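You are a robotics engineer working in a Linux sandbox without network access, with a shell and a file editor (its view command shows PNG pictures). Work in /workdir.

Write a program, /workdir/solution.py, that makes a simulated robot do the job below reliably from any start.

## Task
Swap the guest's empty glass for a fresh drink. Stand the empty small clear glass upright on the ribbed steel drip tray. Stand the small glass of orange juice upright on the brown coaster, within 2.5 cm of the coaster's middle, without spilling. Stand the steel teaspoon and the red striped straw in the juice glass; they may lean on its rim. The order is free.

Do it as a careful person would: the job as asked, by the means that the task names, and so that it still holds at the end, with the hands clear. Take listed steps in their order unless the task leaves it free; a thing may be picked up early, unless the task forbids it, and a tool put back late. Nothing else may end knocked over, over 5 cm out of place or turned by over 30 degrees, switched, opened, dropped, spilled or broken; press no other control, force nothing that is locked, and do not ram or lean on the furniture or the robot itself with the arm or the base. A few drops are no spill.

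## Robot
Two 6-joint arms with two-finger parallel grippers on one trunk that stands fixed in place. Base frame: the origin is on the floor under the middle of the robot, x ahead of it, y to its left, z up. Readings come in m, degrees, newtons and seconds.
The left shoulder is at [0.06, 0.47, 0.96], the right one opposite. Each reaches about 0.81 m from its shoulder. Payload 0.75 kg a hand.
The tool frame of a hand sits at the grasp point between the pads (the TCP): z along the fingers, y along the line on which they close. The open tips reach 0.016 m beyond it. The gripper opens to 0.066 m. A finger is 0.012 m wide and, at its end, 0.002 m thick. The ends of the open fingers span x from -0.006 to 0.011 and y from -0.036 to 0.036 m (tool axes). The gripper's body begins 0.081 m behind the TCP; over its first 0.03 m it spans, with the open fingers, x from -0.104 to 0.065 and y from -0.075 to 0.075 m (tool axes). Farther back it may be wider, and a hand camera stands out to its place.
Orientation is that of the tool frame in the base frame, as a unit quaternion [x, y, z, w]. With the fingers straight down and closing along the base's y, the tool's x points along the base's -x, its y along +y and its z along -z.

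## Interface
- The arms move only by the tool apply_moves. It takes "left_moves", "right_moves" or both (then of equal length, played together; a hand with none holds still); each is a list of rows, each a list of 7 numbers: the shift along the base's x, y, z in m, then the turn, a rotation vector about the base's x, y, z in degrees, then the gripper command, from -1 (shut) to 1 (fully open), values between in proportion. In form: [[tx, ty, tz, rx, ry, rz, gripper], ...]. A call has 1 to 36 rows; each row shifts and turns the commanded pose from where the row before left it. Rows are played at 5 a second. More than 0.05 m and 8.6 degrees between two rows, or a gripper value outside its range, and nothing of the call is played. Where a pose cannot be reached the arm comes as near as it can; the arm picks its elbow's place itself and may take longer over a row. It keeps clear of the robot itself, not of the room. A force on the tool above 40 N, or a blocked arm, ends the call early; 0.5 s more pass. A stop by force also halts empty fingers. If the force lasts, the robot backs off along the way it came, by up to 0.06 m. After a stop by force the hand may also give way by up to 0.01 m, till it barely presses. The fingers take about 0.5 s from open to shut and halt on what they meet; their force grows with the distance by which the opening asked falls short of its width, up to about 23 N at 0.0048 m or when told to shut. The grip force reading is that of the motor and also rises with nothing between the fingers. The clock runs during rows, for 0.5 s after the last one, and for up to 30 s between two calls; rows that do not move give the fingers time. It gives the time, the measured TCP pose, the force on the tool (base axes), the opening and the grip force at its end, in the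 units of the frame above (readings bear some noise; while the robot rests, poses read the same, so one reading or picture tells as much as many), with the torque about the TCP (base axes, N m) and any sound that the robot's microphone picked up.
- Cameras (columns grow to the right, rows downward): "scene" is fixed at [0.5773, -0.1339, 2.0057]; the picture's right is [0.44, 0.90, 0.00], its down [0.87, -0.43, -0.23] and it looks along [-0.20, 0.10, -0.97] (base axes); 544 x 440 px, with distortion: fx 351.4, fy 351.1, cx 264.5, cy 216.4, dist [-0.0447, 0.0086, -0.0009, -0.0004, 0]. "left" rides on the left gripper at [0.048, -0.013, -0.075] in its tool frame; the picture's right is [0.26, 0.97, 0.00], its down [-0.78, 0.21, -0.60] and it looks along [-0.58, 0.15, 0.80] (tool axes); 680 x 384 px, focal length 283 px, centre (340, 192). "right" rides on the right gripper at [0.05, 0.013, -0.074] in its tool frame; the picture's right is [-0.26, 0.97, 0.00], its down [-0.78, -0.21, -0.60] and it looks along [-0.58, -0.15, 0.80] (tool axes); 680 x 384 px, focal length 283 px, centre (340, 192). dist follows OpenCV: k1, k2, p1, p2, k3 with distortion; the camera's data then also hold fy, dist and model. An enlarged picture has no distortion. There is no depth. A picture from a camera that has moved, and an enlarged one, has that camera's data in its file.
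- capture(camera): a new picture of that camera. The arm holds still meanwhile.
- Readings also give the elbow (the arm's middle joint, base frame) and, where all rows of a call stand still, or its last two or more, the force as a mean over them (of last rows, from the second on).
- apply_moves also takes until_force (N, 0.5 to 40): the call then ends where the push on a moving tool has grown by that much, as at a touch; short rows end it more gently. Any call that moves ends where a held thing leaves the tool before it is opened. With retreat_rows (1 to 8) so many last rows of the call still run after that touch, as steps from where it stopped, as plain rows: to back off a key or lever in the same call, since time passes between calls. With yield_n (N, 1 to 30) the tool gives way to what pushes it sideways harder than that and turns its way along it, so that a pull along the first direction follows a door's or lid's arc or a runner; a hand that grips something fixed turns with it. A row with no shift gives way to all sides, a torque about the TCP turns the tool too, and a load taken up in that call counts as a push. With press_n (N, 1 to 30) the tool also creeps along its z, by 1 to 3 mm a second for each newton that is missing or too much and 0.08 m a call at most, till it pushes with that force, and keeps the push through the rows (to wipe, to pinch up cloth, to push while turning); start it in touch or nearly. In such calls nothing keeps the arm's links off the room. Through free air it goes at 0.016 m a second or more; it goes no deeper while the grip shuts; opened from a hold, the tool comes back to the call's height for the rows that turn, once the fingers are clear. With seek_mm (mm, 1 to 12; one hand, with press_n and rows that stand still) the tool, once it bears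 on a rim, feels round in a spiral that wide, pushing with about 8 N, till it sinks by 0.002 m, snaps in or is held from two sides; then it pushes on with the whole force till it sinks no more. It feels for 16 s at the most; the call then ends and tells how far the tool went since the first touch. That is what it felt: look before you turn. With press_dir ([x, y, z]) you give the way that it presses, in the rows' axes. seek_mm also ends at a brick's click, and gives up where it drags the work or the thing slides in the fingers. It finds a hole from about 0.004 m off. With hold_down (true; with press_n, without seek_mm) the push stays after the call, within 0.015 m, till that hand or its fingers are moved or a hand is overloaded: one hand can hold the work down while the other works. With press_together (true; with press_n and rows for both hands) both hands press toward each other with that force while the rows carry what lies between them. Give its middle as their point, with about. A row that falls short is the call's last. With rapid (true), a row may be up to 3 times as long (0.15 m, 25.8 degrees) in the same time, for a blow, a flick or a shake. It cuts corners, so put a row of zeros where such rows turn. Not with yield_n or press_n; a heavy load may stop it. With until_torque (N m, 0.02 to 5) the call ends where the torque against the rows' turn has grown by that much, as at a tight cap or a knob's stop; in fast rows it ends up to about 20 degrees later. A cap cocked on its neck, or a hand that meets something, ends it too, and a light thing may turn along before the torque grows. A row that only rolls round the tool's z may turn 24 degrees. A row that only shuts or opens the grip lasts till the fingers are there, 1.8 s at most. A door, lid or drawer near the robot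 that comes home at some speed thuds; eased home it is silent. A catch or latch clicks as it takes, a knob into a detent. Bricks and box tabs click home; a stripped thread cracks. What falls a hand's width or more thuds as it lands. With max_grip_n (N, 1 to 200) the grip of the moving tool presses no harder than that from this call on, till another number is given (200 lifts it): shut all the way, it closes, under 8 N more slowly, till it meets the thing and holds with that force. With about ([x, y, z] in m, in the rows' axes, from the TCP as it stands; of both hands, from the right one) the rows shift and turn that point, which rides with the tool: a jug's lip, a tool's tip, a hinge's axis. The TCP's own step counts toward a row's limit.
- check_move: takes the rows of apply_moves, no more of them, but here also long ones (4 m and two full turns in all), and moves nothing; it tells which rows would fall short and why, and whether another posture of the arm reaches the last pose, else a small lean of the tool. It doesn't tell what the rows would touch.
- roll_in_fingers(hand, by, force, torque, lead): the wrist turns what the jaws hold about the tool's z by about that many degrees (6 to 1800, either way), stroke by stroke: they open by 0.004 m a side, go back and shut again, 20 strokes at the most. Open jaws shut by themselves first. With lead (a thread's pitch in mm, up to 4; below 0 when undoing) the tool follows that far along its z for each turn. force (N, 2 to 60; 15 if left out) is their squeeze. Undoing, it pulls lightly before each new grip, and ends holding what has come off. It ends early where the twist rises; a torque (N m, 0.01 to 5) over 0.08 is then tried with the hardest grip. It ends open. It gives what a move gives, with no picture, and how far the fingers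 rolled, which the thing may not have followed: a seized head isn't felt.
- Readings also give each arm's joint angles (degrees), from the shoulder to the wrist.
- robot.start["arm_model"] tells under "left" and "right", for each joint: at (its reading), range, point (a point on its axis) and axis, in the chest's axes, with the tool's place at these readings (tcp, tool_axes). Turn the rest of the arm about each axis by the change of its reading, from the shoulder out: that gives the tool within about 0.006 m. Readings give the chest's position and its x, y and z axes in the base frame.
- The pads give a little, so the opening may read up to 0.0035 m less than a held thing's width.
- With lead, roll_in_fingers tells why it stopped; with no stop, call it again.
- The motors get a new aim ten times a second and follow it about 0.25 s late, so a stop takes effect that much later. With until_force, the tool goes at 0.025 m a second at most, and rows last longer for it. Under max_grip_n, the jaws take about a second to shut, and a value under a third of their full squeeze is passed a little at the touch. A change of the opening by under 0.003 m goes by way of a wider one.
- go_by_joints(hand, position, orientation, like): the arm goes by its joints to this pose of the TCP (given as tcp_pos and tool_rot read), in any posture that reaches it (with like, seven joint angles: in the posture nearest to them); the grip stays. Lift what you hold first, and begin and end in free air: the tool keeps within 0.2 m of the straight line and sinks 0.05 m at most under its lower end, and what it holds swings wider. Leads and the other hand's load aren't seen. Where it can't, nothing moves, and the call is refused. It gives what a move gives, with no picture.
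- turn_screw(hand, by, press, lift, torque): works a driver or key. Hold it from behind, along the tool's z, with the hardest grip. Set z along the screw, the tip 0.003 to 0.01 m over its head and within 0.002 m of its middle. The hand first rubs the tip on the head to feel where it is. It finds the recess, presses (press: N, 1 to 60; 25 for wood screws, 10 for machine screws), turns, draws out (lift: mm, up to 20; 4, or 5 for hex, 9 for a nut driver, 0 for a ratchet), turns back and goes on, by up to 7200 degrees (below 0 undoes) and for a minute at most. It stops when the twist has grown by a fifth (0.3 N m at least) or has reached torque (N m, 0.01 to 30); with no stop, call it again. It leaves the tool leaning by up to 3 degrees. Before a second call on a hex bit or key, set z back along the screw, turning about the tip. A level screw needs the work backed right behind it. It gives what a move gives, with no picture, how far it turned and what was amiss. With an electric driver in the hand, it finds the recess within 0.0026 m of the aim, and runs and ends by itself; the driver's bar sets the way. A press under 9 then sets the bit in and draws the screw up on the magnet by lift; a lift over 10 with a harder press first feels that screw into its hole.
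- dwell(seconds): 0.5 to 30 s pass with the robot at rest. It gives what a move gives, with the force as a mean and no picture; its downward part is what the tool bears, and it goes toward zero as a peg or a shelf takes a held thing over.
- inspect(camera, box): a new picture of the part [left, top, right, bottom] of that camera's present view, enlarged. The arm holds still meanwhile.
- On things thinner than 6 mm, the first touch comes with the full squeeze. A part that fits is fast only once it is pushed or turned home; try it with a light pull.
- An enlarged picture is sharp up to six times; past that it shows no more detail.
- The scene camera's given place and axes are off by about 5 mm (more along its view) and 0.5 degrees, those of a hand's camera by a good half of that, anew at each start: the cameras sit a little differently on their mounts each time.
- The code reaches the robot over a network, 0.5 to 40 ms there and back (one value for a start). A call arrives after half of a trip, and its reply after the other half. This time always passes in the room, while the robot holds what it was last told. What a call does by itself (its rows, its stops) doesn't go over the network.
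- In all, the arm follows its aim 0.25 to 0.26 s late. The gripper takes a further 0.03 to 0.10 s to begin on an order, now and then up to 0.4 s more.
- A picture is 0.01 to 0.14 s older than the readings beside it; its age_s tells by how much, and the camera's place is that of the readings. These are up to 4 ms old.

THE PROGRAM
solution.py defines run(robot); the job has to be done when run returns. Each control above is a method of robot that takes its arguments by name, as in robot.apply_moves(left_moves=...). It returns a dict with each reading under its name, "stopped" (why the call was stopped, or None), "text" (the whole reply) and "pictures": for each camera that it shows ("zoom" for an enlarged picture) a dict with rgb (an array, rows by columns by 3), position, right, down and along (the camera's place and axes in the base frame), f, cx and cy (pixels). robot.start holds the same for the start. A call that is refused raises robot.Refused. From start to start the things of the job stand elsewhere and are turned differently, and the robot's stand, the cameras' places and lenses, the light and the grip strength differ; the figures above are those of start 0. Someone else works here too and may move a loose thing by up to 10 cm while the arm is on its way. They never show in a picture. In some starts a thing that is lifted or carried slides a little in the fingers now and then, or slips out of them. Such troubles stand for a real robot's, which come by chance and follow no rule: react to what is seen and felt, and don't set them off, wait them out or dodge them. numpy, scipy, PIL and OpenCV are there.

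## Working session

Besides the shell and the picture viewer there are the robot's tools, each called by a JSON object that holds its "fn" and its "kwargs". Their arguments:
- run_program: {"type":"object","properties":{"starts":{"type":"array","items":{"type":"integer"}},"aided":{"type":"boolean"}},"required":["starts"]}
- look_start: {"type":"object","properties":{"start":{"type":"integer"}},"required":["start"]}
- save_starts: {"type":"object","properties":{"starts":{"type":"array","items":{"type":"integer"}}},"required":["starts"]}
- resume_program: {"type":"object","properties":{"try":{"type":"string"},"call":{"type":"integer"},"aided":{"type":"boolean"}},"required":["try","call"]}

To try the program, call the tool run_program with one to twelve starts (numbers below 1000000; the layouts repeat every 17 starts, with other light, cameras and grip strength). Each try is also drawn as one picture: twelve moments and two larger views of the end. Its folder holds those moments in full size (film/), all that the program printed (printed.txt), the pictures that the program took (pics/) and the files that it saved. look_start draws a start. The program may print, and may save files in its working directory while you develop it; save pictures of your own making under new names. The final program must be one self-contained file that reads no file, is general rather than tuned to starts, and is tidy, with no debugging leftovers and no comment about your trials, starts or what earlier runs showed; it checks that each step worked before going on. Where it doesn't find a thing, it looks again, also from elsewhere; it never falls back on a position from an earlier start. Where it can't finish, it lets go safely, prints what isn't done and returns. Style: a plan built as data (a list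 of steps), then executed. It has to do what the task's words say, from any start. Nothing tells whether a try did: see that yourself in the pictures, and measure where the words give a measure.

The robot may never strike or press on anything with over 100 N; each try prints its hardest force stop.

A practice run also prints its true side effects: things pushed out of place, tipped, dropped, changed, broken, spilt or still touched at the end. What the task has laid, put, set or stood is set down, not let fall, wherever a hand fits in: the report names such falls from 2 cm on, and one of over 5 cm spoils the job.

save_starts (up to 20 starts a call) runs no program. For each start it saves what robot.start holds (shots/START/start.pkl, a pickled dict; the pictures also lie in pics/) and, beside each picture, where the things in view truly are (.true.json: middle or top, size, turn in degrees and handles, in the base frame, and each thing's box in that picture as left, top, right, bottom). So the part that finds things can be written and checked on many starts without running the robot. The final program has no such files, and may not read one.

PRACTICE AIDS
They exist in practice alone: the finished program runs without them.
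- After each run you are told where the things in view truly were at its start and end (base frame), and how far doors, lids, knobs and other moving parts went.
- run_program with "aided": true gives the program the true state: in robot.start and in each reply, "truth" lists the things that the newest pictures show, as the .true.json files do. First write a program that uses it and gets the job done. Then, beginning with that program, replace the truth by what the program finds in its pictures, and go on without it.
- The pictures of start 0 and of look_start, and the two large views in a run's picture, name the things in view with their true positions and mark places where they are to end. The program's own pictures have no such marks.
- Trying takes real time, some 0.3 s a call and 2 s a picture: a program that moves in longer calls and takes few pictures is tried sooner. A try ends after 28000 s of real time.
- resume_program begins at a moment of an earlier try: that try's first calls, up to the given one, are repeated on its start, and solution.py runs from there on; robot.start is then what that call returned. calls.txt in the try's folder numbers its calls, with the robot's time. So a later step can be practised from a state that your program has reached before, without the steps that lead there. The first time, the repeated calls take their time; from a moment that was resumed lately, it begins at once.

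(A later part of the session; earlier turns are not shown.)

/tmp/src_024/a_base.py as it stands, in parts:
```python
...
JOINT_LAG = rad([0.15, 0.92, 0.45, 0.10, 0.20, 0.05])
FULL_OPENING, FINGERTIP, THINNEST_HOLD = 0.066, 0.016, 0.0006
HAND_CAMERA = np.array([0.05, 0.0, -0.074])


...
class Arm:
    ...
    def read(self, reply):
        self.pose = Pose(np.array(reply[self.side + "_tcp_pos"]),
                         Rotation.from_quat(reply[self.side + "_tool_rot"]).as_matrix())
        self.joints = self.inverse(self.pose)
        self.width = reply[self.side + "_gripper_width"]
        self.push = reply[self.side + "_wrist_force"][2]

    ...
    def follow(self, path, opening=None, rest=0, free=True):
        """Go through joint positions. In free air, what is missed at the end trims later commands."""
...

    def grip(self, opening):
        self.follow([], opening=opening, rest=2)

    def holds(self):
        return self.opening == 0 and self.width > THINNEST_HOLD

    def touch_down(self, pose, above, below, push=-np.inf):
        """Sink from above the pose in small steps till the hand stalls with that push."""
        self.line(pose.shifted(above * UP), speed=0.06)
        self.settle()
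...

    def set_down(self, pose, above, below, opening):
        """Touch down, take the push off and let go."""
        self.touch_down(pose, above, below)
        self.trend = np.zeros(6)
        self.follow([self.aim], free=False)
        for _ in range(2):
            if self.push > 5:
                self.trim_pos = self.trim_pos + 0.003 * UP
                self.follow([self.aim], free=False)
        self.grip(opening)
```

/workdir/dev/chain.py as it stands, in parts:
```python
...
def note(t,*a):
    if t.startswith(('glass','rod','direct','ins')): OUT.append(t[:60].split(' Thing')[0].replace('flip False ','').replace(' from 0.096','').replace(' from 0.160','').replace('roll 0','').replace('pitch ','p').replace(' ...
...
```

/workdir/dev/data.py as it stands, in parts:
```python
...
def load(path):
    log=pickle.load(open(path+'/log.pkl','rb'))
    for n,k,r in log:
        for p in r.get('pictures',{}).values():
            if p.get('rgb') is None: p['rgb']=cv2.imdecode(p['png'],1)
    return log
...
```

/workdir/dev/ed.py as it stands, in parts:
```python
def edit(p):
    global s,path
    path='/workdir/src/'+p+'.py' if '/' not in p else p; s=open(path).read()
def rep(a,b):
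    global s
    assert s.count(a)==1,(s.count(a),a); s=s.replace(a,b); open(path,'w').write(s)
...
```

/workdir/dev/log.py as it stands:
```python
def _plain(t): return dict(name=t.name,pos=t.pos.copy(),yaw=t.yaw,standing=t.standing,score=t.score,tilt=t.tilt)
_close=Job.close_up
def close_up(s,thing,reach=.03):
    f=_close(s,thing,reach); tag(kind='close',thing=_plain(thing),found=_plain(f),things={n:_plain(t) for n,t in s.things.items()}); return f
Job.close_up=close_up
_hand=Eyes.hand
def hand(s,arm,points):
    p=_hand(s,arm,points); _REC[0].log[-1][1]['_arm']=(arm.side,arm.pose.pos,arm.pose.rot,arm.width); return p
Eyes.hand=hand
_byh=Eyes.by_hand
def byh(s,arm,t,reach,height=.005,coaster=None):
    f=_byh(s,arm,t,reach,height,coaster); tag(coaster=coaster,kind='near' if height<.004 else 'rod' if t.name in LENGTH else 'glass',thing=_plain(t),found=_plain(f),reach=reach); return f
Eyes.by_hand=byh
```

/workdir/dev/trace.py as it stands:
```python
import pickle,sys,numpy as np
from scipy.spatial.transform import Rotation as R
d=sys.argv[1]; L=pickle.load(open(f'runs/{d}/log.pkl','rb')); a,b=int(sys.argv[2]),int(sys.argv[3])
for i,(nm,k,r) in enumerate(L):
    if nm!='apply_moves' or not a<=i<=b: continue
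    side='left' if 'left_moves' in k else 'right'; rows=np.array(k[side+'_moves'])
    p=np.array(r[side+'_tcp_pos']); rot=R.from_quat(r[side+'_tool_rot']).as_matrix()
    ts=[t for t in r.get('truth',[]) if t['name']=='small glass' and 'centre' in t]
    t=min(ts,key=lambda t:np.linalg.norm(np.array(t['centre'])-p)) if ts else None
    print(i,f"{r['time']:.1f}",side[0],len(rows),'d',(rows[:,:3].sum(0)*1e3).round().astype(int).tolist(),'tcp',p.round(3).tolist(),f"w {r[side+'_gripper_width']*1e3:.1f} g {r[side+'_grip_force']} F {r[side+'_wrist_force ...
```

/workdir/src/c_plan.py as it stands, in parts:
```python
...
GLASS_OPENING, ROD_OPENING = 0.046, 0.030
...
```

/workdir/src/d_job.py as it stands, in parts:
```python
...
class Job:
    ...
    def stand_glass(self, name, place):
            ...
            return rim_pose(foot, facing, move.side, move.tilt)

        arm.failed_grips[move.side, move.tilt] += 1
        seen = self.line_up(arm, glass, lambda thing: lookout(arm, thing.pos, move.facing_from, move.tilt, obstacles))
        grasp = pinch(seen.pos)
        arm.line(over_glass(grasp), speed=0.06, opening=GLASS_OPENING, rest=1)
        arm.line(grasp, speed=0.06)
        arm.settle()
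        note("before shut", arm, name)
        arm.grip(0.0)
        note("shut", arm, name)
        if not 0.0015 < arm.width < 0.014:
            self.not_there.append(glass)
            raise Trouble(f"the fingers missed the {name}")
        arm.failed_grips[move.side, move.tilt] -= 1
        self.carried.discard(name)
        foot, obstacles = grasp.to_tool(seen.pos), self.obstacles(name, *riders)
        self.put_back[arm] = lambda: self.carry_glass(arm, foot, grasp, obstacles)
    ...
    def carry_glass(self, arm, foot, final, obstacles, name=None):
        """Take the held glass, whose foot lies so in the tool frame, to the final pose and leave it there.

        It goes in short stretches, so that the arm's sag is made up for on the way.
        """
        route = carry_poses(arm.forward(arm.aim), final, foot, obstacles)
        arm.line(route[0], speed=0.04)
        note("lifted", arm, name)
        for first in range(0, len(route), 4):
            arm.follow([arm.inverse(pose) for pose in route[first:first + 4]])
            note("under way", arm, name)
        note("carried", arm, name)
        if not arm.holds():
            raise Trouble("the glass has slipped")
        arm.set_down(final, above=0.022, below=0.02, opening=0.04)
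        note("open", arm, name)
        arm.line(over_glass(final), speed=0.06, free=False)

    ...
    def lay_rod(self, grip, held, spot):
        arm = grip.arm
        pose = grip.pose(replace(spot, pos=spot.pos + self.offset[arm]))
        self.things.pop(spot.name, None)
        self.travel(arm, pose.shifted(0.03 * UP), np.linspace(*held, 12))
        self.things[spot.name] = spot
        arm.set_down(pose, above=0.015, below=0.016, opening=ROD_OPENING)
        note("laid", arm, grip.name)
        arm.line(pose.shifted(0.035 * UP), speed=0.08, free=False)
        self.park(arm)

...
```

```bash
cd /workdir; python3 dev/trace.py 026_start2009 59 80; echo; python3 dev/trace.py 024_start1097 61 82; echo; python3 dev/trace.py 017_start131 89 108
```

```text
60 76.7 l 5 d [26, 33, -1] tcp [0.424, 0.199, 1.026] w 45.4 g 0.2 F [-12.5, 6.1, -5.2] ([0.395, 0.162, 0.943], -106.0, 0, 0.9, [10, -36, 88])  
61 78.5 l 6 d [-2, -12, -65] tcp [0.424, 0.188, 0.966] w 45.4 g 0.1 F [2.1, -0.8, 7.1] ([0.395, 0.162, 0.943], -106.0, 0, 0.9, [8, -35, 27])  
62 79.4 l 2 d [4, -2, 5] tcp [0.425, 0.187, 0.966] w 45.4 g 0.2 F [-14.9, 10.5, -5.0] ([0.395, 0.162, 0.943], -106.0, 0, 0.9, [9, -35, 26])  
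63 80.5 l 2 d [0, 0, 0] tcp [0.425, 0.186, 0.966] w 2.7 g 33.5 F [-11.4, 8.5, -0.4] ([0.402, 0.156, 0.944], -91.0, 3, 0.899, [1, -35, 26])  
64 82.2 l 5 d [2, 10, 49] tcp [0.428, 0.194, 0.994] w 2.7 g 32.9 F [-0.1, -1.1, -12.2] ([0.404, 0.165, 0.972], -91.0, 3, 0.927, [2, -35, 26])  
65 83.5 l 4 d [1, 39, 0] tcp [0.431, 0.232, 1.0] w 2.7 g 32.9 F [17.2, -10.8, 2.0] ([0.41, 0.201, 0.979], -86.0, 3, 0.934, [2, -34, 26])  
66 84.9 l 4 d [4, 54, 0] tcp [0.435, 0.285, 1.003] w 2.7 g 32.8 F [17.8, -7.6, 2.1] ([0.417, 0.253, 0.981], -80.0, 3, 0.936, [2, -34, 26])  
67 85.6 l 1 d [1, 8, -2] tcp [0.436, 0.292, 1.001] w 2.7 g 33.5 F [18.0, -7.4, 2.0] ([0.418, 0.261, 0.98], -80.0, 3, 0.935, [3, -33, 26])  
68 86.3 l 1 d [1, 0, -20] tcp [0.435, 0.294, 0.995] w 2.7 g 33.3 F [4.4, -0.2, 4.7] ([0.419, 0.262, 0.974], -79.0, 2, 0.929, [2, -33, 26])  
69 87.0 l 1 d [0, -1, -5] tcp [0.436, 0.295, 0.993] w 2.7 g 33.0 F [2.9, 0.0, 5.5] ([0.42, 0.262, 0.971], -79.0, 2, 0.926, [2, -34, 26])  
70 87.8 l 1 d [0, 0, -4] tcp [0.437, 0.295, 0.988] w 2.7 g 33.1 F [2.4, -0.6, 5.5] ([0.421, 0.262, 0.967], -79.0, 2, 0.922, [1, -34, 26])  
71 88.5 l 1 d [0, 0, -4] tcp [0.436, 0.294, 0.984] w 2.7 g 32.5 F [1.8, -0.2, 5.8] ([0.42, 0.262, 0.962], -79.0, 2, 0.917, [2, -33, 26])  
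72 89.2 l 1 d [0, 0, -4] tcp [0.437, 0.294, 0.98] w 2.7 g 32.8 F [3.0, -0.6, 5.4] ([0.42, 0.262, 0.958], -79.0, 2, 0.914, [2, -33, 26])  
73 90.0 l 1 d [0, 0, -4] tcp [0.436, 0.294, 0.976] w 2.7 g 33.0 F [2.7, -0.9, 5.7] ([0.42, 0.262, 0.954], -79.0, 2, 0.91, [2, -33, 26])  
74 90.7 l 1 d [0, 0, -4] tcp [0.436, 0.294, 0.972] w 2.7 g 33.2 F [2.3, -0.4, 5.9] ([0.419, 0.262, 0.95], -79.0, 2, 0.906, [2, -34, 26])  
75 91.4 l 1 d [0, 0, -4] tcp [0.437, 0.294, 0.971] w 2.7 g 33.1 F [4.2, -0.6, 12.5] ([0.42, 0.262, 0.949], -79.0, 2, 0.905, [2, -33, 26])  
76 92.1 l 1 d [0, 0, -4] tcp [0.437, 0.294, 0.971] w 2.5 g 33.3 F [8.5, -0.7, 19.6] ([0.421, 0.261, 0.949], -79.0, 2, 0.904, [2, -34, 26])  
77 92.8 l 1 d [3, 0, 17] tcp [0.437, 0.294, 0.971] w 2.7 g 32.9 F [-2.7, 0.8, -6.4] ([0.421, 0.261, 0.949], -79.0, 2, 0.905, [2, -33, 26])  
78 94.2 l 2 d [0, 0, 0] tcp [0.438, 0.294, 0.971] w 39.6 g 0.0 F [9.2, -3.4, 0.2] ([0.42, 0.259, 0.949], -79.0, 0, 0.906, [2, -36, 27])  
79 95.9 l 6 d [-6, 13, 72] tcp [0.432, 0.305, 1.036] w 39.6 g 0.2 F [0.5, -0.5, -9.9] ([0.42, 0.259, 0.949], -79.0, 0, 0.906, [4, -35, 93])  
80 99.6 l 16 d [-168, 335, 79] tcp [0.27, 0.642, 1.129] w 39.6 g 0.1 F [10.7, 8.2, 7.8] ([0.467, 0.492, 0.954], -46.0, 0, 0.911, [-50, -238, 182])  

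61 90.1 l 6 d [8, 39, 6] tcp [0.527, 0.148, 1.011] w 46.3 g 0.1 F [18.9, -14.6, 4.2] ([0.54, 0.093, 0.943], -54.0, 0, 0.9, [8, -41, 78])  
62 91.8 l 6 d [31, -19, -65] tcp [0.552, 0.133, 0.961] w 46.3 g 0.0 F [-17.7, 11.1, -2.2] ([0.54, 0.093, 0.943], -54.0, 0, 0.9, [10, -39, 21])  
63 92.8 l 2 d [0, -1, -1] tcp [0.553, 0.132, 0.96] w 46.3 g 0.1 F [-18.0, 12.1, -2.1] ([0.54, 0.093, 0.943], -54.0, 0, 0.9, [11, -39, 19])  
64 93.9 l 2 d [0, 0, 0] tcp [0.554, 0.132, 0.961] w 6.1 g 33.3 F [-12.5, 9.3, 0.6] ([0.538, 0.098, 0.946], -58.0, 8, 0.896, [14, -35, 14])  
65 95.6 l 5 d [-5, 4, 53] tcp [0.55, 0.134, 0.981] w 5.7 g 32.6 F [-0.8, -0.7, -12.3] ([0.534, 0.1, 0.966], -58.0, 8, 0.917, [13, -35, 15])  
66 97.0 l 4 d [-26, 18, 3] tcp [0.527, 0.151, 0.994] w 5.7 g 32.6 F [20.0, -15.8, 0.7] ([0.509, 0.118, 0.979], -62.0, 8, 0.93, [12, -35, 15])  
67 98.3 l 4 d [-44, 29, -1] tcp [0.483, 0.18, 0.999] w 2.7 g 32.8 F [16.4, -11.6, 0.7] ([0.468, 0.143, 0.956], -55.0, 7, 0.908, [18, -34, 45])  
68 99.6 l 4 d [-38, 24, -4] tcp [0.444, 0.204, 0.999] w 2.7 g 33.2 F [16.6, -10.3, -0.3] ([0.426, 0.169, 0.955], -61.0, 6, 0.907, [17, -33, 46])  
69 100.5 l 2 d [-11, 8, -4] tcp [0.433, 0.212, 0.997] w 2.7 g 33.1 F [15.0, -9.9, 0.4] ([0.414, 0.178, 0.953], -64.0, 6, 0.905, [17, -33, 45])  
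70 101.4 l 1 d [1, -1, -22] tcp [0.434, 0.213, 0.994] w 3.0 g 32.7 F [4.5, -1.2, 8.8] ([0.414, 0.178, 0.951], -64.0, 6, 0.904, [17, -34, 45])  
71 102.3 l 2 d [-1, -2, -4] tcp [0.434, 0.213, 0.994] w 2.4 g 32.8 F [-1.0, 4.9, 7.3] ([0.414, 0.178, 0.951], -63.0, 6, 0.904, [17, -34, 44])  
72 103.2 l 2 d [-1, -1, -4] tcp [0.434, 0.212, 0.993] w 2.4 g 33.1 F [-4.3, 5.1, 9.0] ([0.414, 0.178, 0.951], -63.0, 5, 0.904, [17, -34, 43])  
73 104.2 l 2 d [-1, 1, -4] tcp [0.434, 0.211, 0.993] w 2.4 g 33.2 F [-6.8, 5.8, 8.2] ([0.413, 0.177, 0.95], -64.0, 5, 0.904, [18, -34, 44])  
74 104.9 l 1 d [1, 0, -7] tcp [0.436, 0.21, 0.992] w 2.6 g 32.6 F [2.2, 2.2, 18.5] ([0.414, 0.176, 0.95], -64.0, 4, 0.904, [18, -34, 43])  
75 105.6 l 1 d [0, 0, -4] tcp [0.436, 0.209, 0.991] w 2.7 g 32.4 F [4.3, 0.0, 22.9] ([0.414, 0.176, 0.95], -64.0, 3, 0.904, [20, -34, 42])  
76 106.3 l 1 d [4, -3, 21] tcp [0.436, 0.208, 0.991] w 2.6 g 32.8 F [-3.8, 1.4, 3.4] ([0.414, 0.176, 0.95], -64.0, 3, 0.904, [20, -34, 42])  
77 107.9 l 2 d [0, 0, 0] tcp [0.436, 0.209, 0.991] w 39.8 g 0.0 F [-4.1, 2.6, -2.5] ([0.414, 0.173, 0.949], -64.0, 0, 0.906, [19, -36, 44])  
78 109.4 l 5 d [-25, 31, 36] tcp [0.412, 0.236, 1.014] w 39.8 g 0.1 F [14.3, -8.4, 1.7] ([0.414, 0.173, 0.949], -64.0, 0, 0.906, [-5, -39, 82])  
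79 113.6 l 18 d [-147, 403, 100] tcp [0.266, 0.64, 1.117] w 39.8 g 0.0 F [1.1, -0.5, -9.6] ([0.569, 0.427, 0.954], -60.0, 0, 0.911, [-99, -356, 164])  

89 129.6 l 5 d [33, 34, -3] tcp [0.416, 0.15, 1.032] w 45.8 g 0.0 F [-16.4, 12.1, -7.5] ([0.388, 0.118, 0.949], -154.0, 0, 0.906, [10, -31, 87])  
90 131.4 l 6 d [-3, -13, -66] tcp [0.415, 0.138, 0.97] w 45.8 g 0.0 F [2.8, -1.2, 6.5] ([0.388, 0.118, 0.949], -154.0, 0, 0.906, [8, -30, 24])  
91 132.3 l 2 d [4, -2, 5] tcp [0.416, 0.136, 0.971] w 45.8 g 0.0 F [-15.5, 11.5, -3.7] ([0.388, 0.118, 0.949], -154.0, 0, 0.906, [10, -30, 24])  
92 133.5 l 2 d [0, 0, 0] tcp [0.416, 0.136, 0.973] w 3.5 g 29.4 F [-11.4, 9.3, 0.0] ([0.389, 0.115, 0.949], -150.0, 1, 0.905, [8, -31, 27])  
93 135.0 l 4 d [-3, 10, 44] tcp [0.415, 0.144, 0.992] w 9.5 g 0.2 F [1.1, -0.7, -10.5] ([0.393, 0.127, 0.954], -150.0, 15, 0.901, [9, -23, 40])  
94 136.1 l 3 d [-12, 17, 0] tcp [0.404, 0.16, 0.999] w 3.4 g 30.2 F [16.2, -14.4, 2.1] ([0.378, 0.139, 0.966], -149.0, 3, 0.921, [8, -29, 36])  
95 136.9 l 1 d [-1, -1, -6] tcp [0.404, 0.162, 0.994] w 3.4 g 30.2 F [18.1, -13.8, 0.3] ([0.378, 0.14, 0.96], -149.0, 3, 0.915, [9, -29, 37])  
96 137.6 l 1 d [0, -1, -12] tcp [0.403, 0.161, 0.991] w 3.4 g 29.7 F [8.9, -6.5, 1.0] ([0.378, 0.139, 0.958], -149.0, 4, 0.912, [8, -29, 36])  
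97 138.3 l 1 d [0, 0, -11] tcp [0.402, 0.16, 0.988] w 2.8 g 30.0 F [5.1, -2.1, 4.0] ([0.377, 0.138, 0.954], -149.0, 4, 0.909, [8, -29, 37])  
98 139.1 l 1 d [0, 0, -4] tcp [0.402, 0.16, 0.985] w 2.8 g 29.9 F [3.8, -1.3, 4.8] ([0.377, 0.138, 0.952], -149.0, 4, 0.906, [8, -30, 36])  
99 139.8 l 1 d [0, 0, -4] tcp [0.403, 0.161, 0.983] w 2.8 g 30.2 F [4.9, -3.0, 8.2] ([0.377, 0.138, 0.95], -149.0, 3, 0.904, [8, -30, 35])  
100 140.6 l 1 d [0, 0, 15] tcp [0.403, 0.161, 0.982] w 2.8 g 29.9 F [1.8, 0.5, -4.8] ([0.377, 0.138, 0.95], -149.0, 3, 0.905, [8, -30, 35])  
101 141.7 l 2 d [0, 0, 0] tcp [0.403, 0.16, 0.983] w 40.1 g 0.0 F [11.8, -7.8, 1.8] ([0.379, 0.138, 0.949], -149.0, 0, 0.906, [8, -28, 36])  
102 143.3 l 5 d [-1, 14, 60] tcp [0.403, 0.172, 1.036] w 40.1 g 0.1 F [0.0, -1.3, -9.1] ([0.379, 0.138, 0.949], -149.0, 0, 0.906, [9, -30, 91])  
103 147.7 l 19 d [-139, 467, 80] tcp [0.267, 0.643, 1.133] w 40.1 g 0.0 F [10.4, 8.4, 7.4] ([0.517, 0.285, 0.954], -55.0, 0, 0.911, [43, -427, 198])  
```

View /workdir/pics/puddle.png

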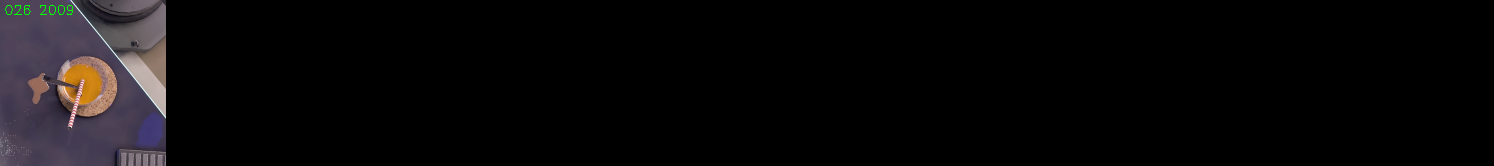

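```bash
cd /workdir; python3 - <<'EOF'
import pickle,numpy as np
L=pickle.load(open('runs/026_start2009/log.pkl','rb'))
for i in range(60,80):
    print(i,L[i][0]); 
    if L[i][0]=='apply_moves' and 63<=i<=69: print(np.round(np.array(L[i][1]['left_moves'])*[1e3,1e3,1e3,1,1,1,1],1))
calls=[(i,L[i][1]['left_moves']) for i in range(63,80)]
print([ (i,{k:v for k,v in L[i][1].items() if k in('camera','box')}) for i in range(50,60)])
open('solution.py','w').write(f'''
import numpy as np
CALLS={calls!r}
def run(robot):
    for i,rows in CALLS:
        r=robot.apply_moves(left_moves=rows)
        print(i,r['time'],r['left_tcp_pos'],r['left_gripper_width'],r.get('sound'))
        robot.capture(camera='left')
''')
EOF
sed -n 60,66p runs/026_start2009/calls.txt
```

```text
60 apply_moves
61 apply_moves
62 apply_moves
63 apply_moves
[[ 0.  0.  0.  0.  0.  0. -1.]
 [ 0.  0.  0.  0.  0.  0. -1.]]
64 apply_moves
[[ 1.5  3.  20.4 -1.  -1.7  0.4 -1. ]
 [ 0.4  2.3  7.6 -0.  -0.   0.3 -1. ]
 [ 0.   2.   8.6 -0.  -0.   0.2 -1. ]
 [ 0.   1.8  7.6 -0.  -0.   0.2 -1. ]
 [ 0.   1.2  5.  -0.  -0.   0.1 -1. ]]
65 apply_moves
[[-1.2 -0.6  5.  -0.6 -0.1  0.2 -1. ]
 [-0.8 11.8 -5.1  0.2  0.4  1.2 -1. ]
 [ 1.2 13.  -0.1 -0.  -0.   1.4 -1. ]
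 [ 1.4 14.6 -0.1 -0.   0.   1.6 -1. ]]
66 apply_moves
[[ 1.  15.8 -0.1  0.1 -0.   1.5 -1. ]
 [ 1.3 14.5 -0.1 -0.1  0.   1.6 -1. ]
 [ 1.2 12.9 -0.1 -0.   0.   1.5 -1. ]
 [ 0.9 10.5 -0.1 -0.   0.   1.2 -1. ]]
67 apply_moves
[[ 1.1  7.6 -1.6 -0.  -0.1  0.8 -1. ]]
68 apply_moves
[[  1.2  -0.2 -20.    1.1   1.6   0.2  -1. ]]
69 apply_moves
[[ 0.4 -0.7 -4.6  0.1  0.1 -0.  -1. ]]
70 apply_moves
71 apply_moves
72 apply_moves
73 apply_moves
74 apply_moves
75 apply_moves
76 apply_moves
77 apply_moves
78 apply_moves
79 apply_moves
[(50, {}), (51, {}), (52, {'camera': 'scene', 'box': [244, 302, 415, 440]}), (53, {'camera': 'scene', 'box': [231, 247, 325, 323]}), (54, {'camera': 'scene', 'box': [209, 209, 301, 283]}), (55, {'camera': 'scene', 'box': [272, 327, 394, 425]}), (56, {'camera': 'scene', 'box': [77, 129, 215, 241]}), (57, {'camera': 'scene', 'box': [129, 171, 244, 264]}), (58, {}), (59, {'camera': 'left', 'box': [152, 0, 536, 217]})]
60 76.7 s apply_moves
61 78.5 s apply_moves
62 79.4 s apply_moves
63 80.5 s apply_moves
64 82.2 s apply_moves
65 83.5 s apply_moves
66 84.9 s apply_moves
```

{"fn": "resume_program", "kwargs": {"try": "026_start2009", "call": 62, "aided": true}}

```text
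start 2009: the program ran to its end; ended at 96 s after 34 calls; force stops 0; side effects: none; picture: runs/027_start2009/film.png
truly, at the start (base frame, m): small glass middle [0.41, 0.264, 0.949], turned -90.0 degrees; steel drip tray middle [0.449, 0.495, 0.905], turned 136.0 degrees; small glass middle [0.395, 0.162, 0.943], turned -106.0 degrees; coaster middle [0.41, 0.264, 0.903], turned -90.0 degrees; teaspoon middle [0.472, -0.003, 0.907], turned 37.0 degrees; small glass top [0.395, 0.162, 0.908], turned -106.0 degrees; paper straw middle [0.495, -0.137, 0.903], turned -5.0 degrees
truly, at the end (base frame, m): small glass middle [0.468, 0.492, 0.954], turned -48.0 degrees; steel drip tray middle [0.449, 0.495, 0.905], turned 136.0 degrees; small glass middle [0.419, 0.26, 0.949], turned -81.0 degrees; coaster middle [0.411, 0.263, 0.903], turned -90.0 degrees; teaspoon middle [0.472, -0.003, 0.907], turned 37.0 degrees; small glass top [0.419, 0.26, 0.914], turned -81.0 degrees; paper straw middle [0.495, -0.137, 0.903], turned -5.0 degrees
63 80.1 [0.425, 0.1853, 0.9655] 0.0026 None
64 81.7 [0.4273, 0.1941, 0.9936] 0.0026 None
65 83.0 [0.431, 0.2315, 1.0011] 0.0026 None
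66 84.4 [0.4344, 0.2853, 1.0028] 0.0026 None
67 85.2 [0.4352, 0.2927, 1.0016] 0.0026 None
68 85.9 [0.4354, 0.2944, 0.9972] 0.0026 None
69 86.7 [0.4365, 0.294, 0.9926] 0.0026 None
70 87.4 [0.4365, 0.2941, 0.9889] 0.0026 None
71 88.2 [0.4363, 0.2946, 0.9842] 0.0026 None
72 88.9 [0.4365, 0.2943, 0.9799] 0.0026 None
73 89.7 [0.4363, 0.2946, 0.9764] 0.0026 None
74 90.4 [0.436, 0.2947, 0.9718] 0.0026 None
75 91.2 [0.4368, 0.294, 0.971] 0.0026 None
76 91.9 [0.4373, 0.2937, 0.9706] 0.0026 None
77 92.7 [0.4374, 0.2936, 0.9711] 0.0026 None
78 94.0 [0.4373, 0.2932, 0.9713] 0.0396 None
79 95.8 [0.433, 0.3048, 1.0358] 0.0396 None
```

```bash
cd /workdir; python3 - <<'EOF'
import glob,cv2,numpy as np
ps=sorted(glob.glob('runs/027_start2009/pics/*left.png')); print(ps)
ts=[]
for p in ps[-17:]:
    im=cv2.imread(p); im=((im/255.)**.7*255).astype(np.uint8); t=cv2.resize(im,(453,256),interpolation=cv2.INTER_AREA); cv2.putText(t,p.split('/')[-1][:3],(4,18),0,.6,(0,255,0),2); ts.append(t)
ts=ts[:9]+ts[-3:]
cv2.imwrite('pics/p2009.png',np.vstack([np.hstack(ts[i:i+3]) for i in range(0,len(ts),3)]))
EOF
```

```text
['runs/027_start2009/pics/077_left.png', 'runs/027_start2009/pics/079_left.png', 'runs/027_start2009/pics/081_left.png', 'runs/027_start2009/pics/084_left.png', 'runs/027_start2009/pics/086_left.png', 'runs/027_start2009/pics/088_left.png', 'runs/027_start2009/pics/090_left.png', 'runs/027_start2009/pics/092_left.png', 'runs/027_start2009/pics/094_left.png', 'runs/027_start2009/pics/096_left.png', 'runs/027_start2009/pics/099_left.png', 'runs/027_start2009/pics/101_left.png', 'runs/027_start2009/pics/103_left.png', 'runs/027_start2009/pics/105_left.png', 'runs/027_start2009/pics/107_left.png', 'runs/027_start2009/pics/109_left.png', 'runs/027_start2009/pics/112_left.png']
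```

View /workdir/pics/p2009.png

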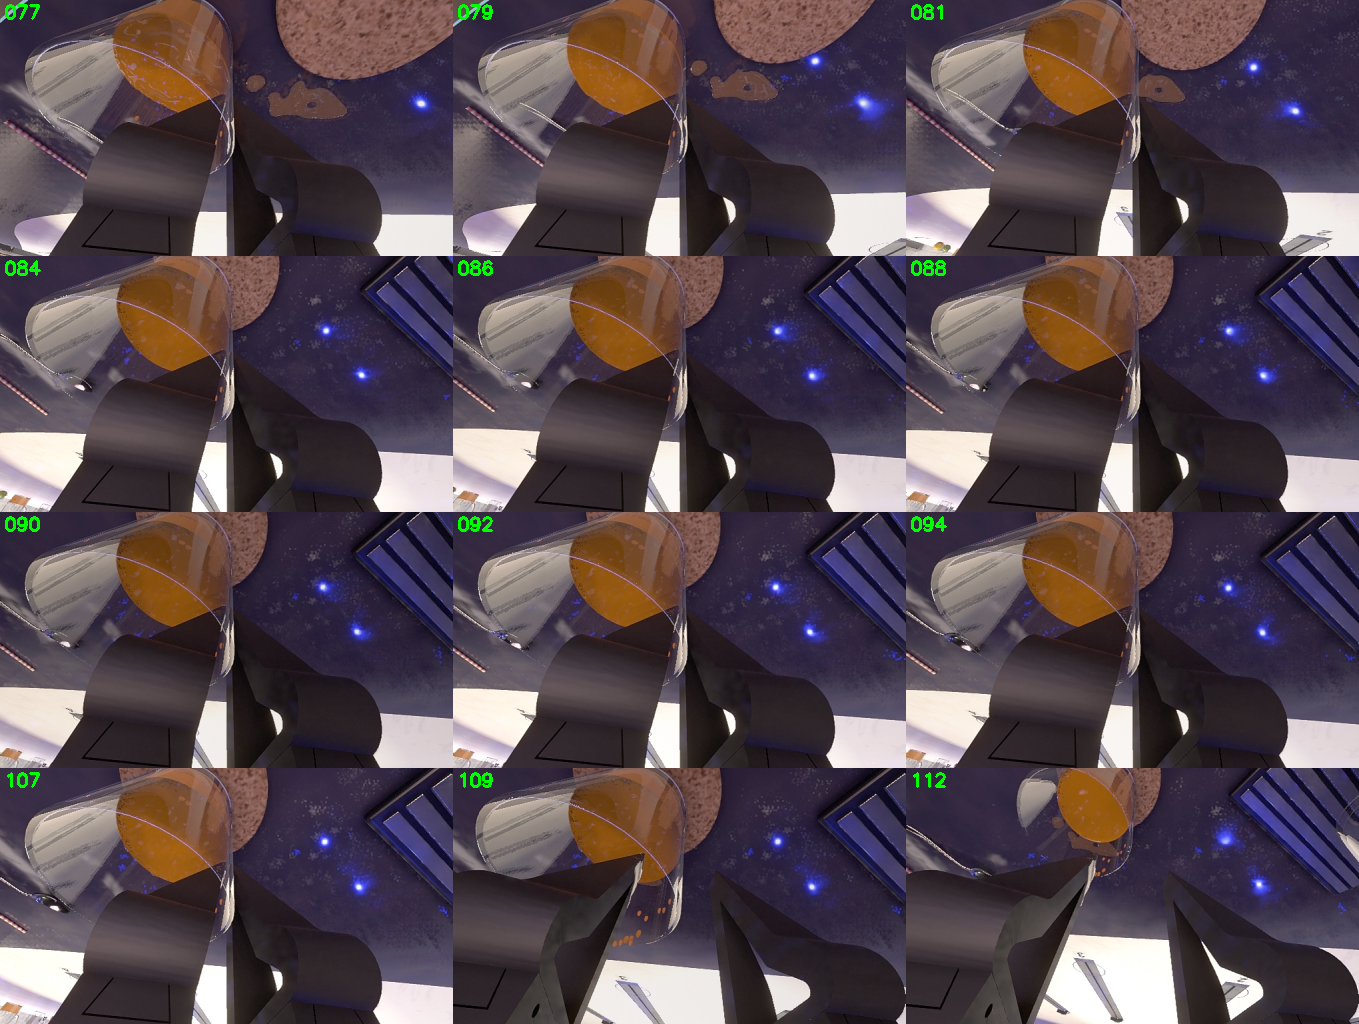

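```bash
cd /workdir; cat > solution.py <<'EOF'
import numpy as np
def show(r,s):
    p=np.array(r['left_tcp_pos'])
    t=min([t for t in r['truth'] if t['name']=='small glass' and 'centre' in t],key=lambda t:np.linalg.norm(np.array(t['centre'])-p))
    print(s,r['time'],r['left_tcp_pos'],r['left_gripper_width'],r['left_grip_force'],t['centre'],t['yaw'],t['tilt'],r.get('sound'),r['stopped'])
def run(robot):
    for f in (1,2,4,8,16,200):
        r=robot.apply_moves(left_moves=[[0,0,0,0,0,0,-1]],max_grip_n=f); show(r,f)
        robot.capture(camera='left')
    for f in (16,8,4,2,1):
        r=robot.apply_moves(left_moves=[[0,0,0,0,0,0,-1]],max_grip_n=f); show(r,f)
    r=robot.apply_moves(left_moves=[[0,0,0,0,0,0,.2]]); show(r,'open')
    robot.capture(camera='left')
EOF
cat > dev/hands.py <<'EOF'
import glob,cv2,sys,numpy as np
ts=[]
for d in sys.argv[1:]:
  for p in sorted(glob.glob(f'/workdir/runs/{d}*/pics/*left.png')+glob.glob(f'/workdir/runs/{d}*/pics/*right.png')):
    im=cv2.imread(p); im=((im/255.)**.7*255).astype(np.uint8)[:250,100:600]; t=cv2.resize(im,(375,188),interpolation=cv2.INTER_AREA); cv2.putText(t,d[:3]+' '+p.split('/')[-1][:3],(4,18),0,.6,(0,255,0),2); ts.append(t)
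while len(ts)%4: ts.append(ts[0]*0)
cv2.imwrite('/workdir/pics/hands.png',np.vstack([np.hstack(ts[i:i+4]) for i in range(0,len(ts),4)]))
EOF
```

```text
(no output)
```

{"fn": "resume_program", "kwargs": {"try": "026_start2009", "call": 62, "aided": true}}

```text
start 2009: the program ran to its end; ended at 93 s after 19 calls; force stops 0; side effects: none; picture: runs/028_start2009/film.png
truly, at the start (base frame, m): small glass middle [0.41, 0.264, 0.949], turned -90.0 degrees; steel drip tray middle [0.449, 0.495, 0.905], turned 136.0 degrees; small glass middle [0.395, 0.162, 0.943], turned -106.0 degrees; coaster middle [0.41, 0.264, 0.903], turned -90.0 degrees; teaspoon middle [0.472, -0.003, 0.907], turned 37.0 degrees; small glass top [0.395, 0.162, 0.908], turned -106.0 degrees; paper straw middle [0.495, -0.137, 0.903], turned -5.0 degrees
truly, at the end (base frame, m): small glass middle [0.468, 0.492, 0.954], turned -48.0 degrees; steel drip tray middle [0.449, 0.495, 0.905], turned 136.0 degrees; small glass middle [0.401, 0.155, 0.943], turned -91.0 degrees; coaster middle [0.41, 0.264, 0.903], turned -90.0 degrees; teaspoon middle [0.472, -0.003, 0.907], turned 37.0 degrees; paper straw middle [0.495, -0.137, 0.903], turned -5.0 degrees
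1 82.1 [0.425, 0.1851, 0.9655] 0.0026 33.8 [0.401, 0.156, 0.944] -91.0 2 None None
2 82.9 [0.425, 0.185, 0.9655] 0.003 3.2 [0.402, 0.156, 0.944] -91.0 2 None None
4 83.6 [0.425, 0.185, 0.9655] 0.003 3.6 [0.402, 0.156, 0.944] -91.0 2 None None
8 84.9 [0.4251, 0.1849, 0.9655] 0.003 6.2 [0.402, 0.156, 0.944] -91.0 2 None None
16 86.1 [0.4252, 0.1849, 0.9655] 0.0029 15.8 [0.402, 0.156, 0.944] -91.0 2 None None
200 87.4 [0.4253, 0.1849, 0.9655] 0.0026 33.1 [0.402, 0.156, 0.944] -91.0 2 None None
16 88.7 [0.4254, 0.1848, 0.9655] 0.0026 17.2 [0.402, 0.156, 0.944] -91.0 2 None None
8 89.9 [0.4254, 0.1847, 0.9655] 0.0028 7.7 [0.402, 0.156, 0.943] -91.0 2 None None
4 90.6 [0.4254, 0.1846, 0.9655] 0.0031 3.4 [0.402, 0.156, 0.943] -91.0 2 None None
2 91.3 [0.4255, 0.1846, 0.9655] 0.0031 3.0 [0.402, 0.156, 0.943] -91.0 2 None None
1 92.5 [0.4255, 0.1846, 0.9655] 0.0031 3.6 [0.402, 0.156, 0.943] -91.0 2 None None
open 93.5 [0.4255, 0.1846, 0.9654] 0.0394 0.0 [0.401, 0.155, 0.943] -91.0 0 None None
```

```bash
cd /workdir; python3 dev/hands.py 028; cat > solution.py <<'EOF'
import numpy as np
def show(r,s):
    p=np.array(r['left_tcp_pos'])
    t=min([t for t in r['truth'] if t['name']=='small glass' and 'centre' in t],key=lambda t:np.linalg.norm(np.array(t['centre'])-p))
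    print(s,r['time'],r['left_tcp_pos'],r['left_gripper_width'],r['left_grip_force'],t['centre'],t['yaw'],t['tilt'],r.get('sound'),r['stopped'])
def run(robot):
    for w in (30,21,17.5,14,10.5,7,3.5,0.2,0):
        r=robot.apply_moves(left_moves=[[0,0,0,0,0,0,w/33-1]]); show(r,w)
        if w<11: robot.capture(camera='left')
EOF
```

```text
(no output)
```

{"fn": "resume_program", "kwargs": {"try": "026_start2009", "call": 62, "aided": true}}

```text
start 2009: the program ran to its end; ended at 88 s after 14 calls; force stops 0; side effects: small glass is still touched; picture: runs/029_start2009/film.png
truly, at the start (base frame, m): small glass middle [0.41, 0.264, 0.949], turned -90.0 degrees; steel drip tray middle [0.449, 0.495, 0.905], turned 136.0 degrees; small glass middle [0.395, 0.162, 0.943], turned -106.0 degrees; coaster middle [0.41, 0.264, 0.903], turned -90.0 degrees; teaspoon middle [0.472, -0.003, 0.907], turned 37.0 degrees; small glass top [0.395, 0.162, 0.908], turned -106.0 degrees; paper straw middle [0.495, -0.137, 0.903], turned -5.0 degrees
truly, at the end (base frame, m): small glass middle [0.468, 0.492, 0.954], turned -48.0 degrees; steel drip tray middle [0.449, 0.495, 0.905], turned 136.0 degrees; small glass middle [0.402, 0.156, 0.943], turned -91.0 degrees; coaster middle [0.41, 0.264, 0.903], turned -90.0 degrees; teaspoon middle [0.472, -0.003, 0.907], turned 37.0 degrees; paper straw middle [0.495, -0.137, 0.903], turned -5.0 degrees
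30 79.7 [0.4252, 0.1862, 0.9656] 0.0302 0.1 [0.395, 0.162, 0.943] -106.0 0 None None
21 80.7 [0.4254, 0.186, 0.9657] 0.0207 0.0 [0.395, 0.162, 0.943] -106.0 0 None None
17.5 81.4 [0.4254, 0.1859, 0.9658] 0.0171 0.1 [0.395, 0.162, 0.943] -106.0 0 None None
14 82.6 [0.4256, 0.1861, 0.9657] 0.0141 0.1 [0.395, 0.162, 0.943] -106.0 0 None None
10.5 83.8 [0.4254, 0.1856, 0.9657] 0.0103 0.6 [0.396, 0.162, 0.943] -106.0 0 None None
7 85.1 [0.4253, 0.1853, 0.9658] 0.0085 0.5 [0.396, 0.162, 0.943] -105.0 0 None None
3.5 86.8 [0.4255, 0.1852, 0.9657] 0.0041 0.8 [0.401, 0.156, 0.943] -91.0 0 None None
0.2 87.7 [0.4255, 0.1851, 0.9656] 0.0024 33.2 [0.402, 0.156, 0.943] -91.0 1 None None
0 88.5 [0.4256, 0.1851, 0.9656] 0.0024 33.6 [0.402, 0.156, 0.943] -91.0 1 None None
```

```bash
cd /workdir; python3 dev/hands.py 028 029
```

```text
(no output)
```

View /workdir/pics/hands.png

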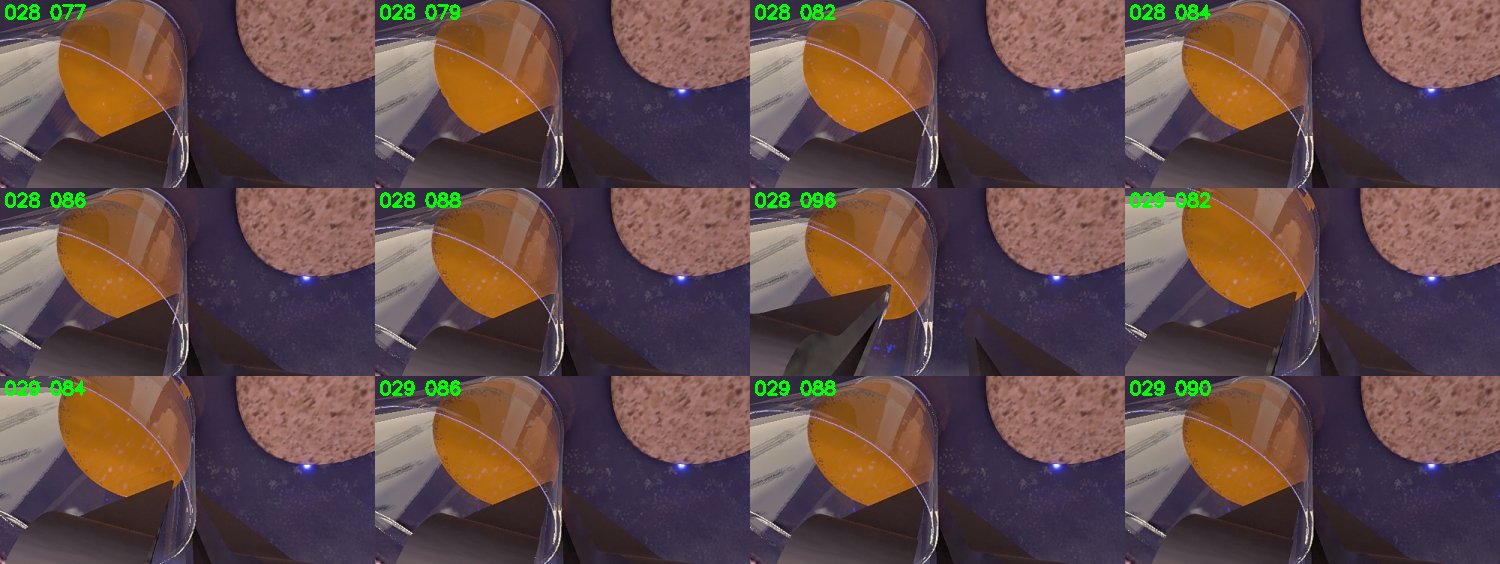

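```bash
cd /workdir; python3 - <<'EOF'
exec(open('/workdir/dev/ed.py').read())
edit('a_base')
rep('''    def grip(self, opening):
        self.follow([], opening=opening, rest=2)
''','''    def grip(self, opening):
        self.follow([], opening=opening, rest=2)

    def ease_grip(self, opening):
        """Shut or open in small steps while the fingers are near each other, so that what is between gets no jolt."""
        for step in NARROW_OPENINGS if opening > self.opening else NARROW_OPENINGS[::-1]:
            self.follow([], opening=step, rest=1)
        self.grip(opening)
''')
rep('''FULL_OPENING, FINGERTIP, THINNEST_HOLD = 0.066, 0.016, 0.0006
''','''FULL_OPENING, FINGERTIP, THINNEST_HOLD = 0.066, 0.016, 0.0006
NARROW_OPENINGS = 0.0033 * np.arange(1, 9)
''')
rep('''    def set_down(self, pose, above, below, opening):
        """Touch down, take the push off and let go."""''','''    def set_down(self, pose, above, below):
        """Touch down and take the push off."""''')
rep('''                self.follow([self.aim], free=False)
        self.grip(opening)''','''                self.follow([self.aim], free=False)''')
edit('d_job')
rep('''        note("before shut", arm, name)
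        arm.grip(0.0)''','''        note("before shut", arm, name)
        arm.ease_grip(0.0)''')
rep('''        arm.set_down(final, above=0.022, below=0.02, opening=0.04)
''','''        arm.set_down(final, above=0.022, below=0.02)
        arm.ease_grip(0.04)
''')
rep('''        arm.set_down(pose, above=0.015, below=0.016, opening=ROD_OPENING)
''','''        arm.set_down(pose, above=0.015, below=0.016)
        arm.grip(ROD_OPENING)
''')
EOF
./build.sh dev/log.py; tail -12 src/a_base.py
```

```text
                break
        self.aim = self.joints

    def set_down(self, pose, above, below):
        """Touch down and take the push off."""
        self.touch_down(pose, above, below)
        self.trend = np.zeros(6)
        self.follow([self.aim], free=False)
        for _ in range(2):
            if self.push > 5:
                self.trim_pos = self.trim_pos + 0.003 * UP
                self.follow([self.aim], free=False)
```

{"fn": "run_program", "kwargs": {"starts": [2009,1097,131,108,127,1053], "aided": true}}

```text
start 2009: the program ran to its end; ended at 347 s after 252 calls; force stops 0; side effects: none; picture: runs/030_start2009/film.png
truly, at the start (base frame, m): small glass middle [0.41, 0.264, 0.949], turned -90.0 degrees; steel drip tray middle [0.449, 0.495, 0.905], turned 136.0 degrees; small glass middle [0.395, 0.162, 0.943], turned -106.0 degrees; coaster middle [0.41, 0.264, 0.903], turned -90.0 degrees; teaspoon middle [0.472, -0.003, 0.907], turned 37.0 degrees; small glass top [0.395, 0.162, 0.908], turned -106.0 degrees; paper straw middle [0.495, -0.137, 0.903], turned -5.0 degrees
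truly, at the end (base frame, m): small glass middle [0.466, 0.491, 0.954], turned -47.0 degrees; steel drip tray middle [0.449, 0.495, 0.905], turned 136.0 degrees; small glass middle [0.419, 0.26, 0.949], turned -81.0 degrees; coaster middle [0.411, 0.263, 0.903], turned -90.0 degrees; teaspoon middle [0.435, 0.252, 0.971], turned 134.0 degrees; small glass top [0.419, 0.26, 0.914], turned -81.0 degrees; paper straw middle [0.442, 0.274, 1.001], turned -148.0 degrees
all done

start 1097: the program ran to its end; ended at 180 s after 169 calls; force stops 0; side effects: small glass tipped; spilled 89 ml or g; something was spilt; picture: runs/030_start1097/film.png
truly, at the start (base frame, m): small glass middle [0.41, 0.178, 0.949], turned -90.0 degrees; steel drip tray middle [0.574, 0.415, 0.905], turned 147.0 degrees; small glass middle [0.54, 0.093, 0.943], turned -54.0 degrees; coaster middle [0.41, 0.178, 0.903], turned -90.0 degrees; teaspoon middle [0.514, -0.061, 0.907], turned -42.0 degrees; small glass top [0.54, 0.093, 0.908], turned -54.0 degrees; paper straw middle [0.504, -0.187, 0.903], turned 6.0 degrees
truly, at the end (base frame, m): small glass middle [0.567, 0.397, 0.954], turned -64.0 degrees; steel drip tray middle [0.574, 0.415, 0.905], turned 147.0 degrees; small glass middle [0.509, 0.24, 0.934], turned -20.0 degrees; coaster middle [0.41, 0.178, 0.903], turned -90.0 degrees; teaspoon middle [0.514, -0.061, 0.907], turned -42.0 degrees; small glass top [0.526, 0.27, 0.93], turned -20.0 degrees; paper straw middle [0.504, -0.187, 0.903], turned 6.0 degrees
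stand the juice on the coaster: the left arm stopped: stopped in row 1 (left hand): the held thing left the tool; the commanded pose is now the measured one
stand the juice on the coaster: the hand cameras do not show the juice
stand the juice on the coaster: the hand cameras do not show the juice
stand the juice on the coaster: the juice is nowhere to be seen
stand the teaspoon in the juice: the juice is nowhere to be seen
stand the straw in the juice: the juice is nowhere to be seen
not done: stand the juice on the coaster
not done: stand the teaspoon in the juice
not done: stand the straw in the juice

start 131: the program ran to its end; ended at 370 s after 246 calls; force stops 0; side effects: none; picture: runs/030_start131/film.png
truly, at the start (base frame, m): small glass middle [0.375, 0.14, 0.949], turned -90.0 degrees; steel drip tray middle [0.519, 0.295, 0.905], turned 84.0 degrees; small glass middle [0.498, -0.028, 0.943], turned -159.0 degrees; coaster middle [0.375, 0.14, 0.903], turned -90.0 degrees; teaspoon middle [0.528, -0.139, 0.907], turned 163.0 degrees; small glass top [0.498, -0.028, 0.908], turned -159.0 degrees; paper straw middle [0.53, -0.272, 0.903], turned -144.0 degrees
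truly, at the end (base frame, m): small glass middle [0.516, 0.283, 0.954], turned -59.0 degrees; steel drip tray middle [0.519, 0.295, 0.905], turned 84.0 degrees; small glass middle [0.375, 0.14, 0.949], turned 179.0 degrees; coaster middle [0.377, 0.138, 0.903], turned -90.0 degrees; teaspoon middle [0.385, 0.126, 0.97], turned 138.0 degrees; small glass top [0.375, 0.14, 0.914], turned 179.0 degrees; paper straw middle [0.352, 0.133, 1.001], turned -159.0 degrees
stand the teaspoon in the juice: the fingers missed the spoon
all done

start 108: the program ran to its end; ended at 266 s after 191 calls; force stops 0; side effects: none; picture: runs/030_start108/film.png
truly, at the start (base frame, m): small glass middle [0.46, 0.093, 0.949], turned -90.0 degrees; steel drip tray middle [0.487, 0.337, 0.905], turned -114.0 degrees; small glass middle [0.416, -0.064, 0.943], turned -106.0 degrees; coaster middle [0.46, 0.093, 0.903], turned -90.0 degrees; teaspoon middle [0.517, -0.194, 0.907], turned 34.0 degrees; small glass top [0.416, -0.064, 0.908], turned -106.0 degrees; paper straw middle [0.511, -0.33, 0.903], turned 24.0 degrees
truly, at the end (base frame, m): small glass middle [0.498, 0.355, 0.954], turned -40.0 degrees; steel drip tray middle [0.487, 0.337, 0.905], turned -114.0 degrees; small glass middle [0.461, 0.1, 0.949], turned -112.0 degrees; coaster middle [0.461, 0.092, 0.903], turned -90.0 degrees; teaspoon middle [0.447, 0.109, 0.97], turned -30.0 degrees; small glass top [0.461, 0.1, 0.914], turned -112.0 degrees; paper straw middle [0.428, 0.083, 0.999], turned 8.0 degrees
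all done

start 127: the program ran to its end; ended at 327 s after 216 calls; force stops 0; side effects: none; picture: runs/030_start127/film.png
truly, at the start (base frame, m): small glass middle [0.41, -0.003, 0.949], turned -90.0 degrees; steel drip tray middle [0.464, 0.318, 0.905], turned 148.0 degrees; small glass middle [0.387, -0.23, 0.943], turned 147.0 degrees; coaster middle [0.41, -0.003, 0.903], turned -90.0 degrees; teaspoon middle [0.573, -0.197, 0.907], turned 140.0 degrees; small glass top [0.387, -0.23, 0.908], turned 147.0 degrees; paper straw middle [0.569, -0.413, 0.903], turned -14.0 degrees
truly, at the end (base frame, m): small glass middle [0.472, 0.303, 0.954], turned -81.0 degrees; steel drip tray middle [0.464, 0.318, 0.905], turned 148.0 degrees; small glass middle [0.411, -0.005, 0.949], turned -174.0 degrees; coaster middle [0.411, -0.004, 0.903], turned -90.0 degrees; teaspoon middle [0.431, -0.014, 0.973], turned -172.0 degrees; small glass top [0.411, -0.005, 0.914], turned -174.0 degrees; paper straw middle [0.435, -0.032, 0.998], turned 135.0 degrees
all done

start 1053: the program ran to its end; ended at 264 s after 187 calls; force stops 0; side effects: none; picture: runs/030_start1053/film.png
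truly, at the start (base frame, m): small glass middle [0.46, 0.135, 0.949], turned -90.0 degrees; steel drip tray middle [0.547, 0.433, 0.905], turned -178.0 degrees; small glass middle [0.426, 0.012, 0.943], turned 52.0 degrees; coaster middle [0.46, 0.135, 0.903], turned -90.0 degrees; teaspoon middle [0.528, -0.073, 0.907], turned 2.0 degrees; small glass top [0.426, 0.012, 0.908], turned 52.0 degrees; paper straw middle [0.508, -0.354, 0.903], turned -138.0 degrees
truly, at the end (base frame, m): small glass middle [0.564, 0.443, 0.954], turned -44.0 degrees; steel drip tray middle [0.547, 0.433, 0.905], turned -178.0 degrees; small glass middle [0.463, 0.137, 0.949], turned 68.0 degrees; coaster middle [0.46, 0.135, 0.903], turned -90.0 degrees; teaspoon middle [0.447, 0.126, 0.972], turned 61.0 degrees; small glass top [0.463, 0.137, 0.914], turned 68.0 degrees; paper straw middle [0.435, 0.136, 0.999], turned 179.0 degrees
all done
```

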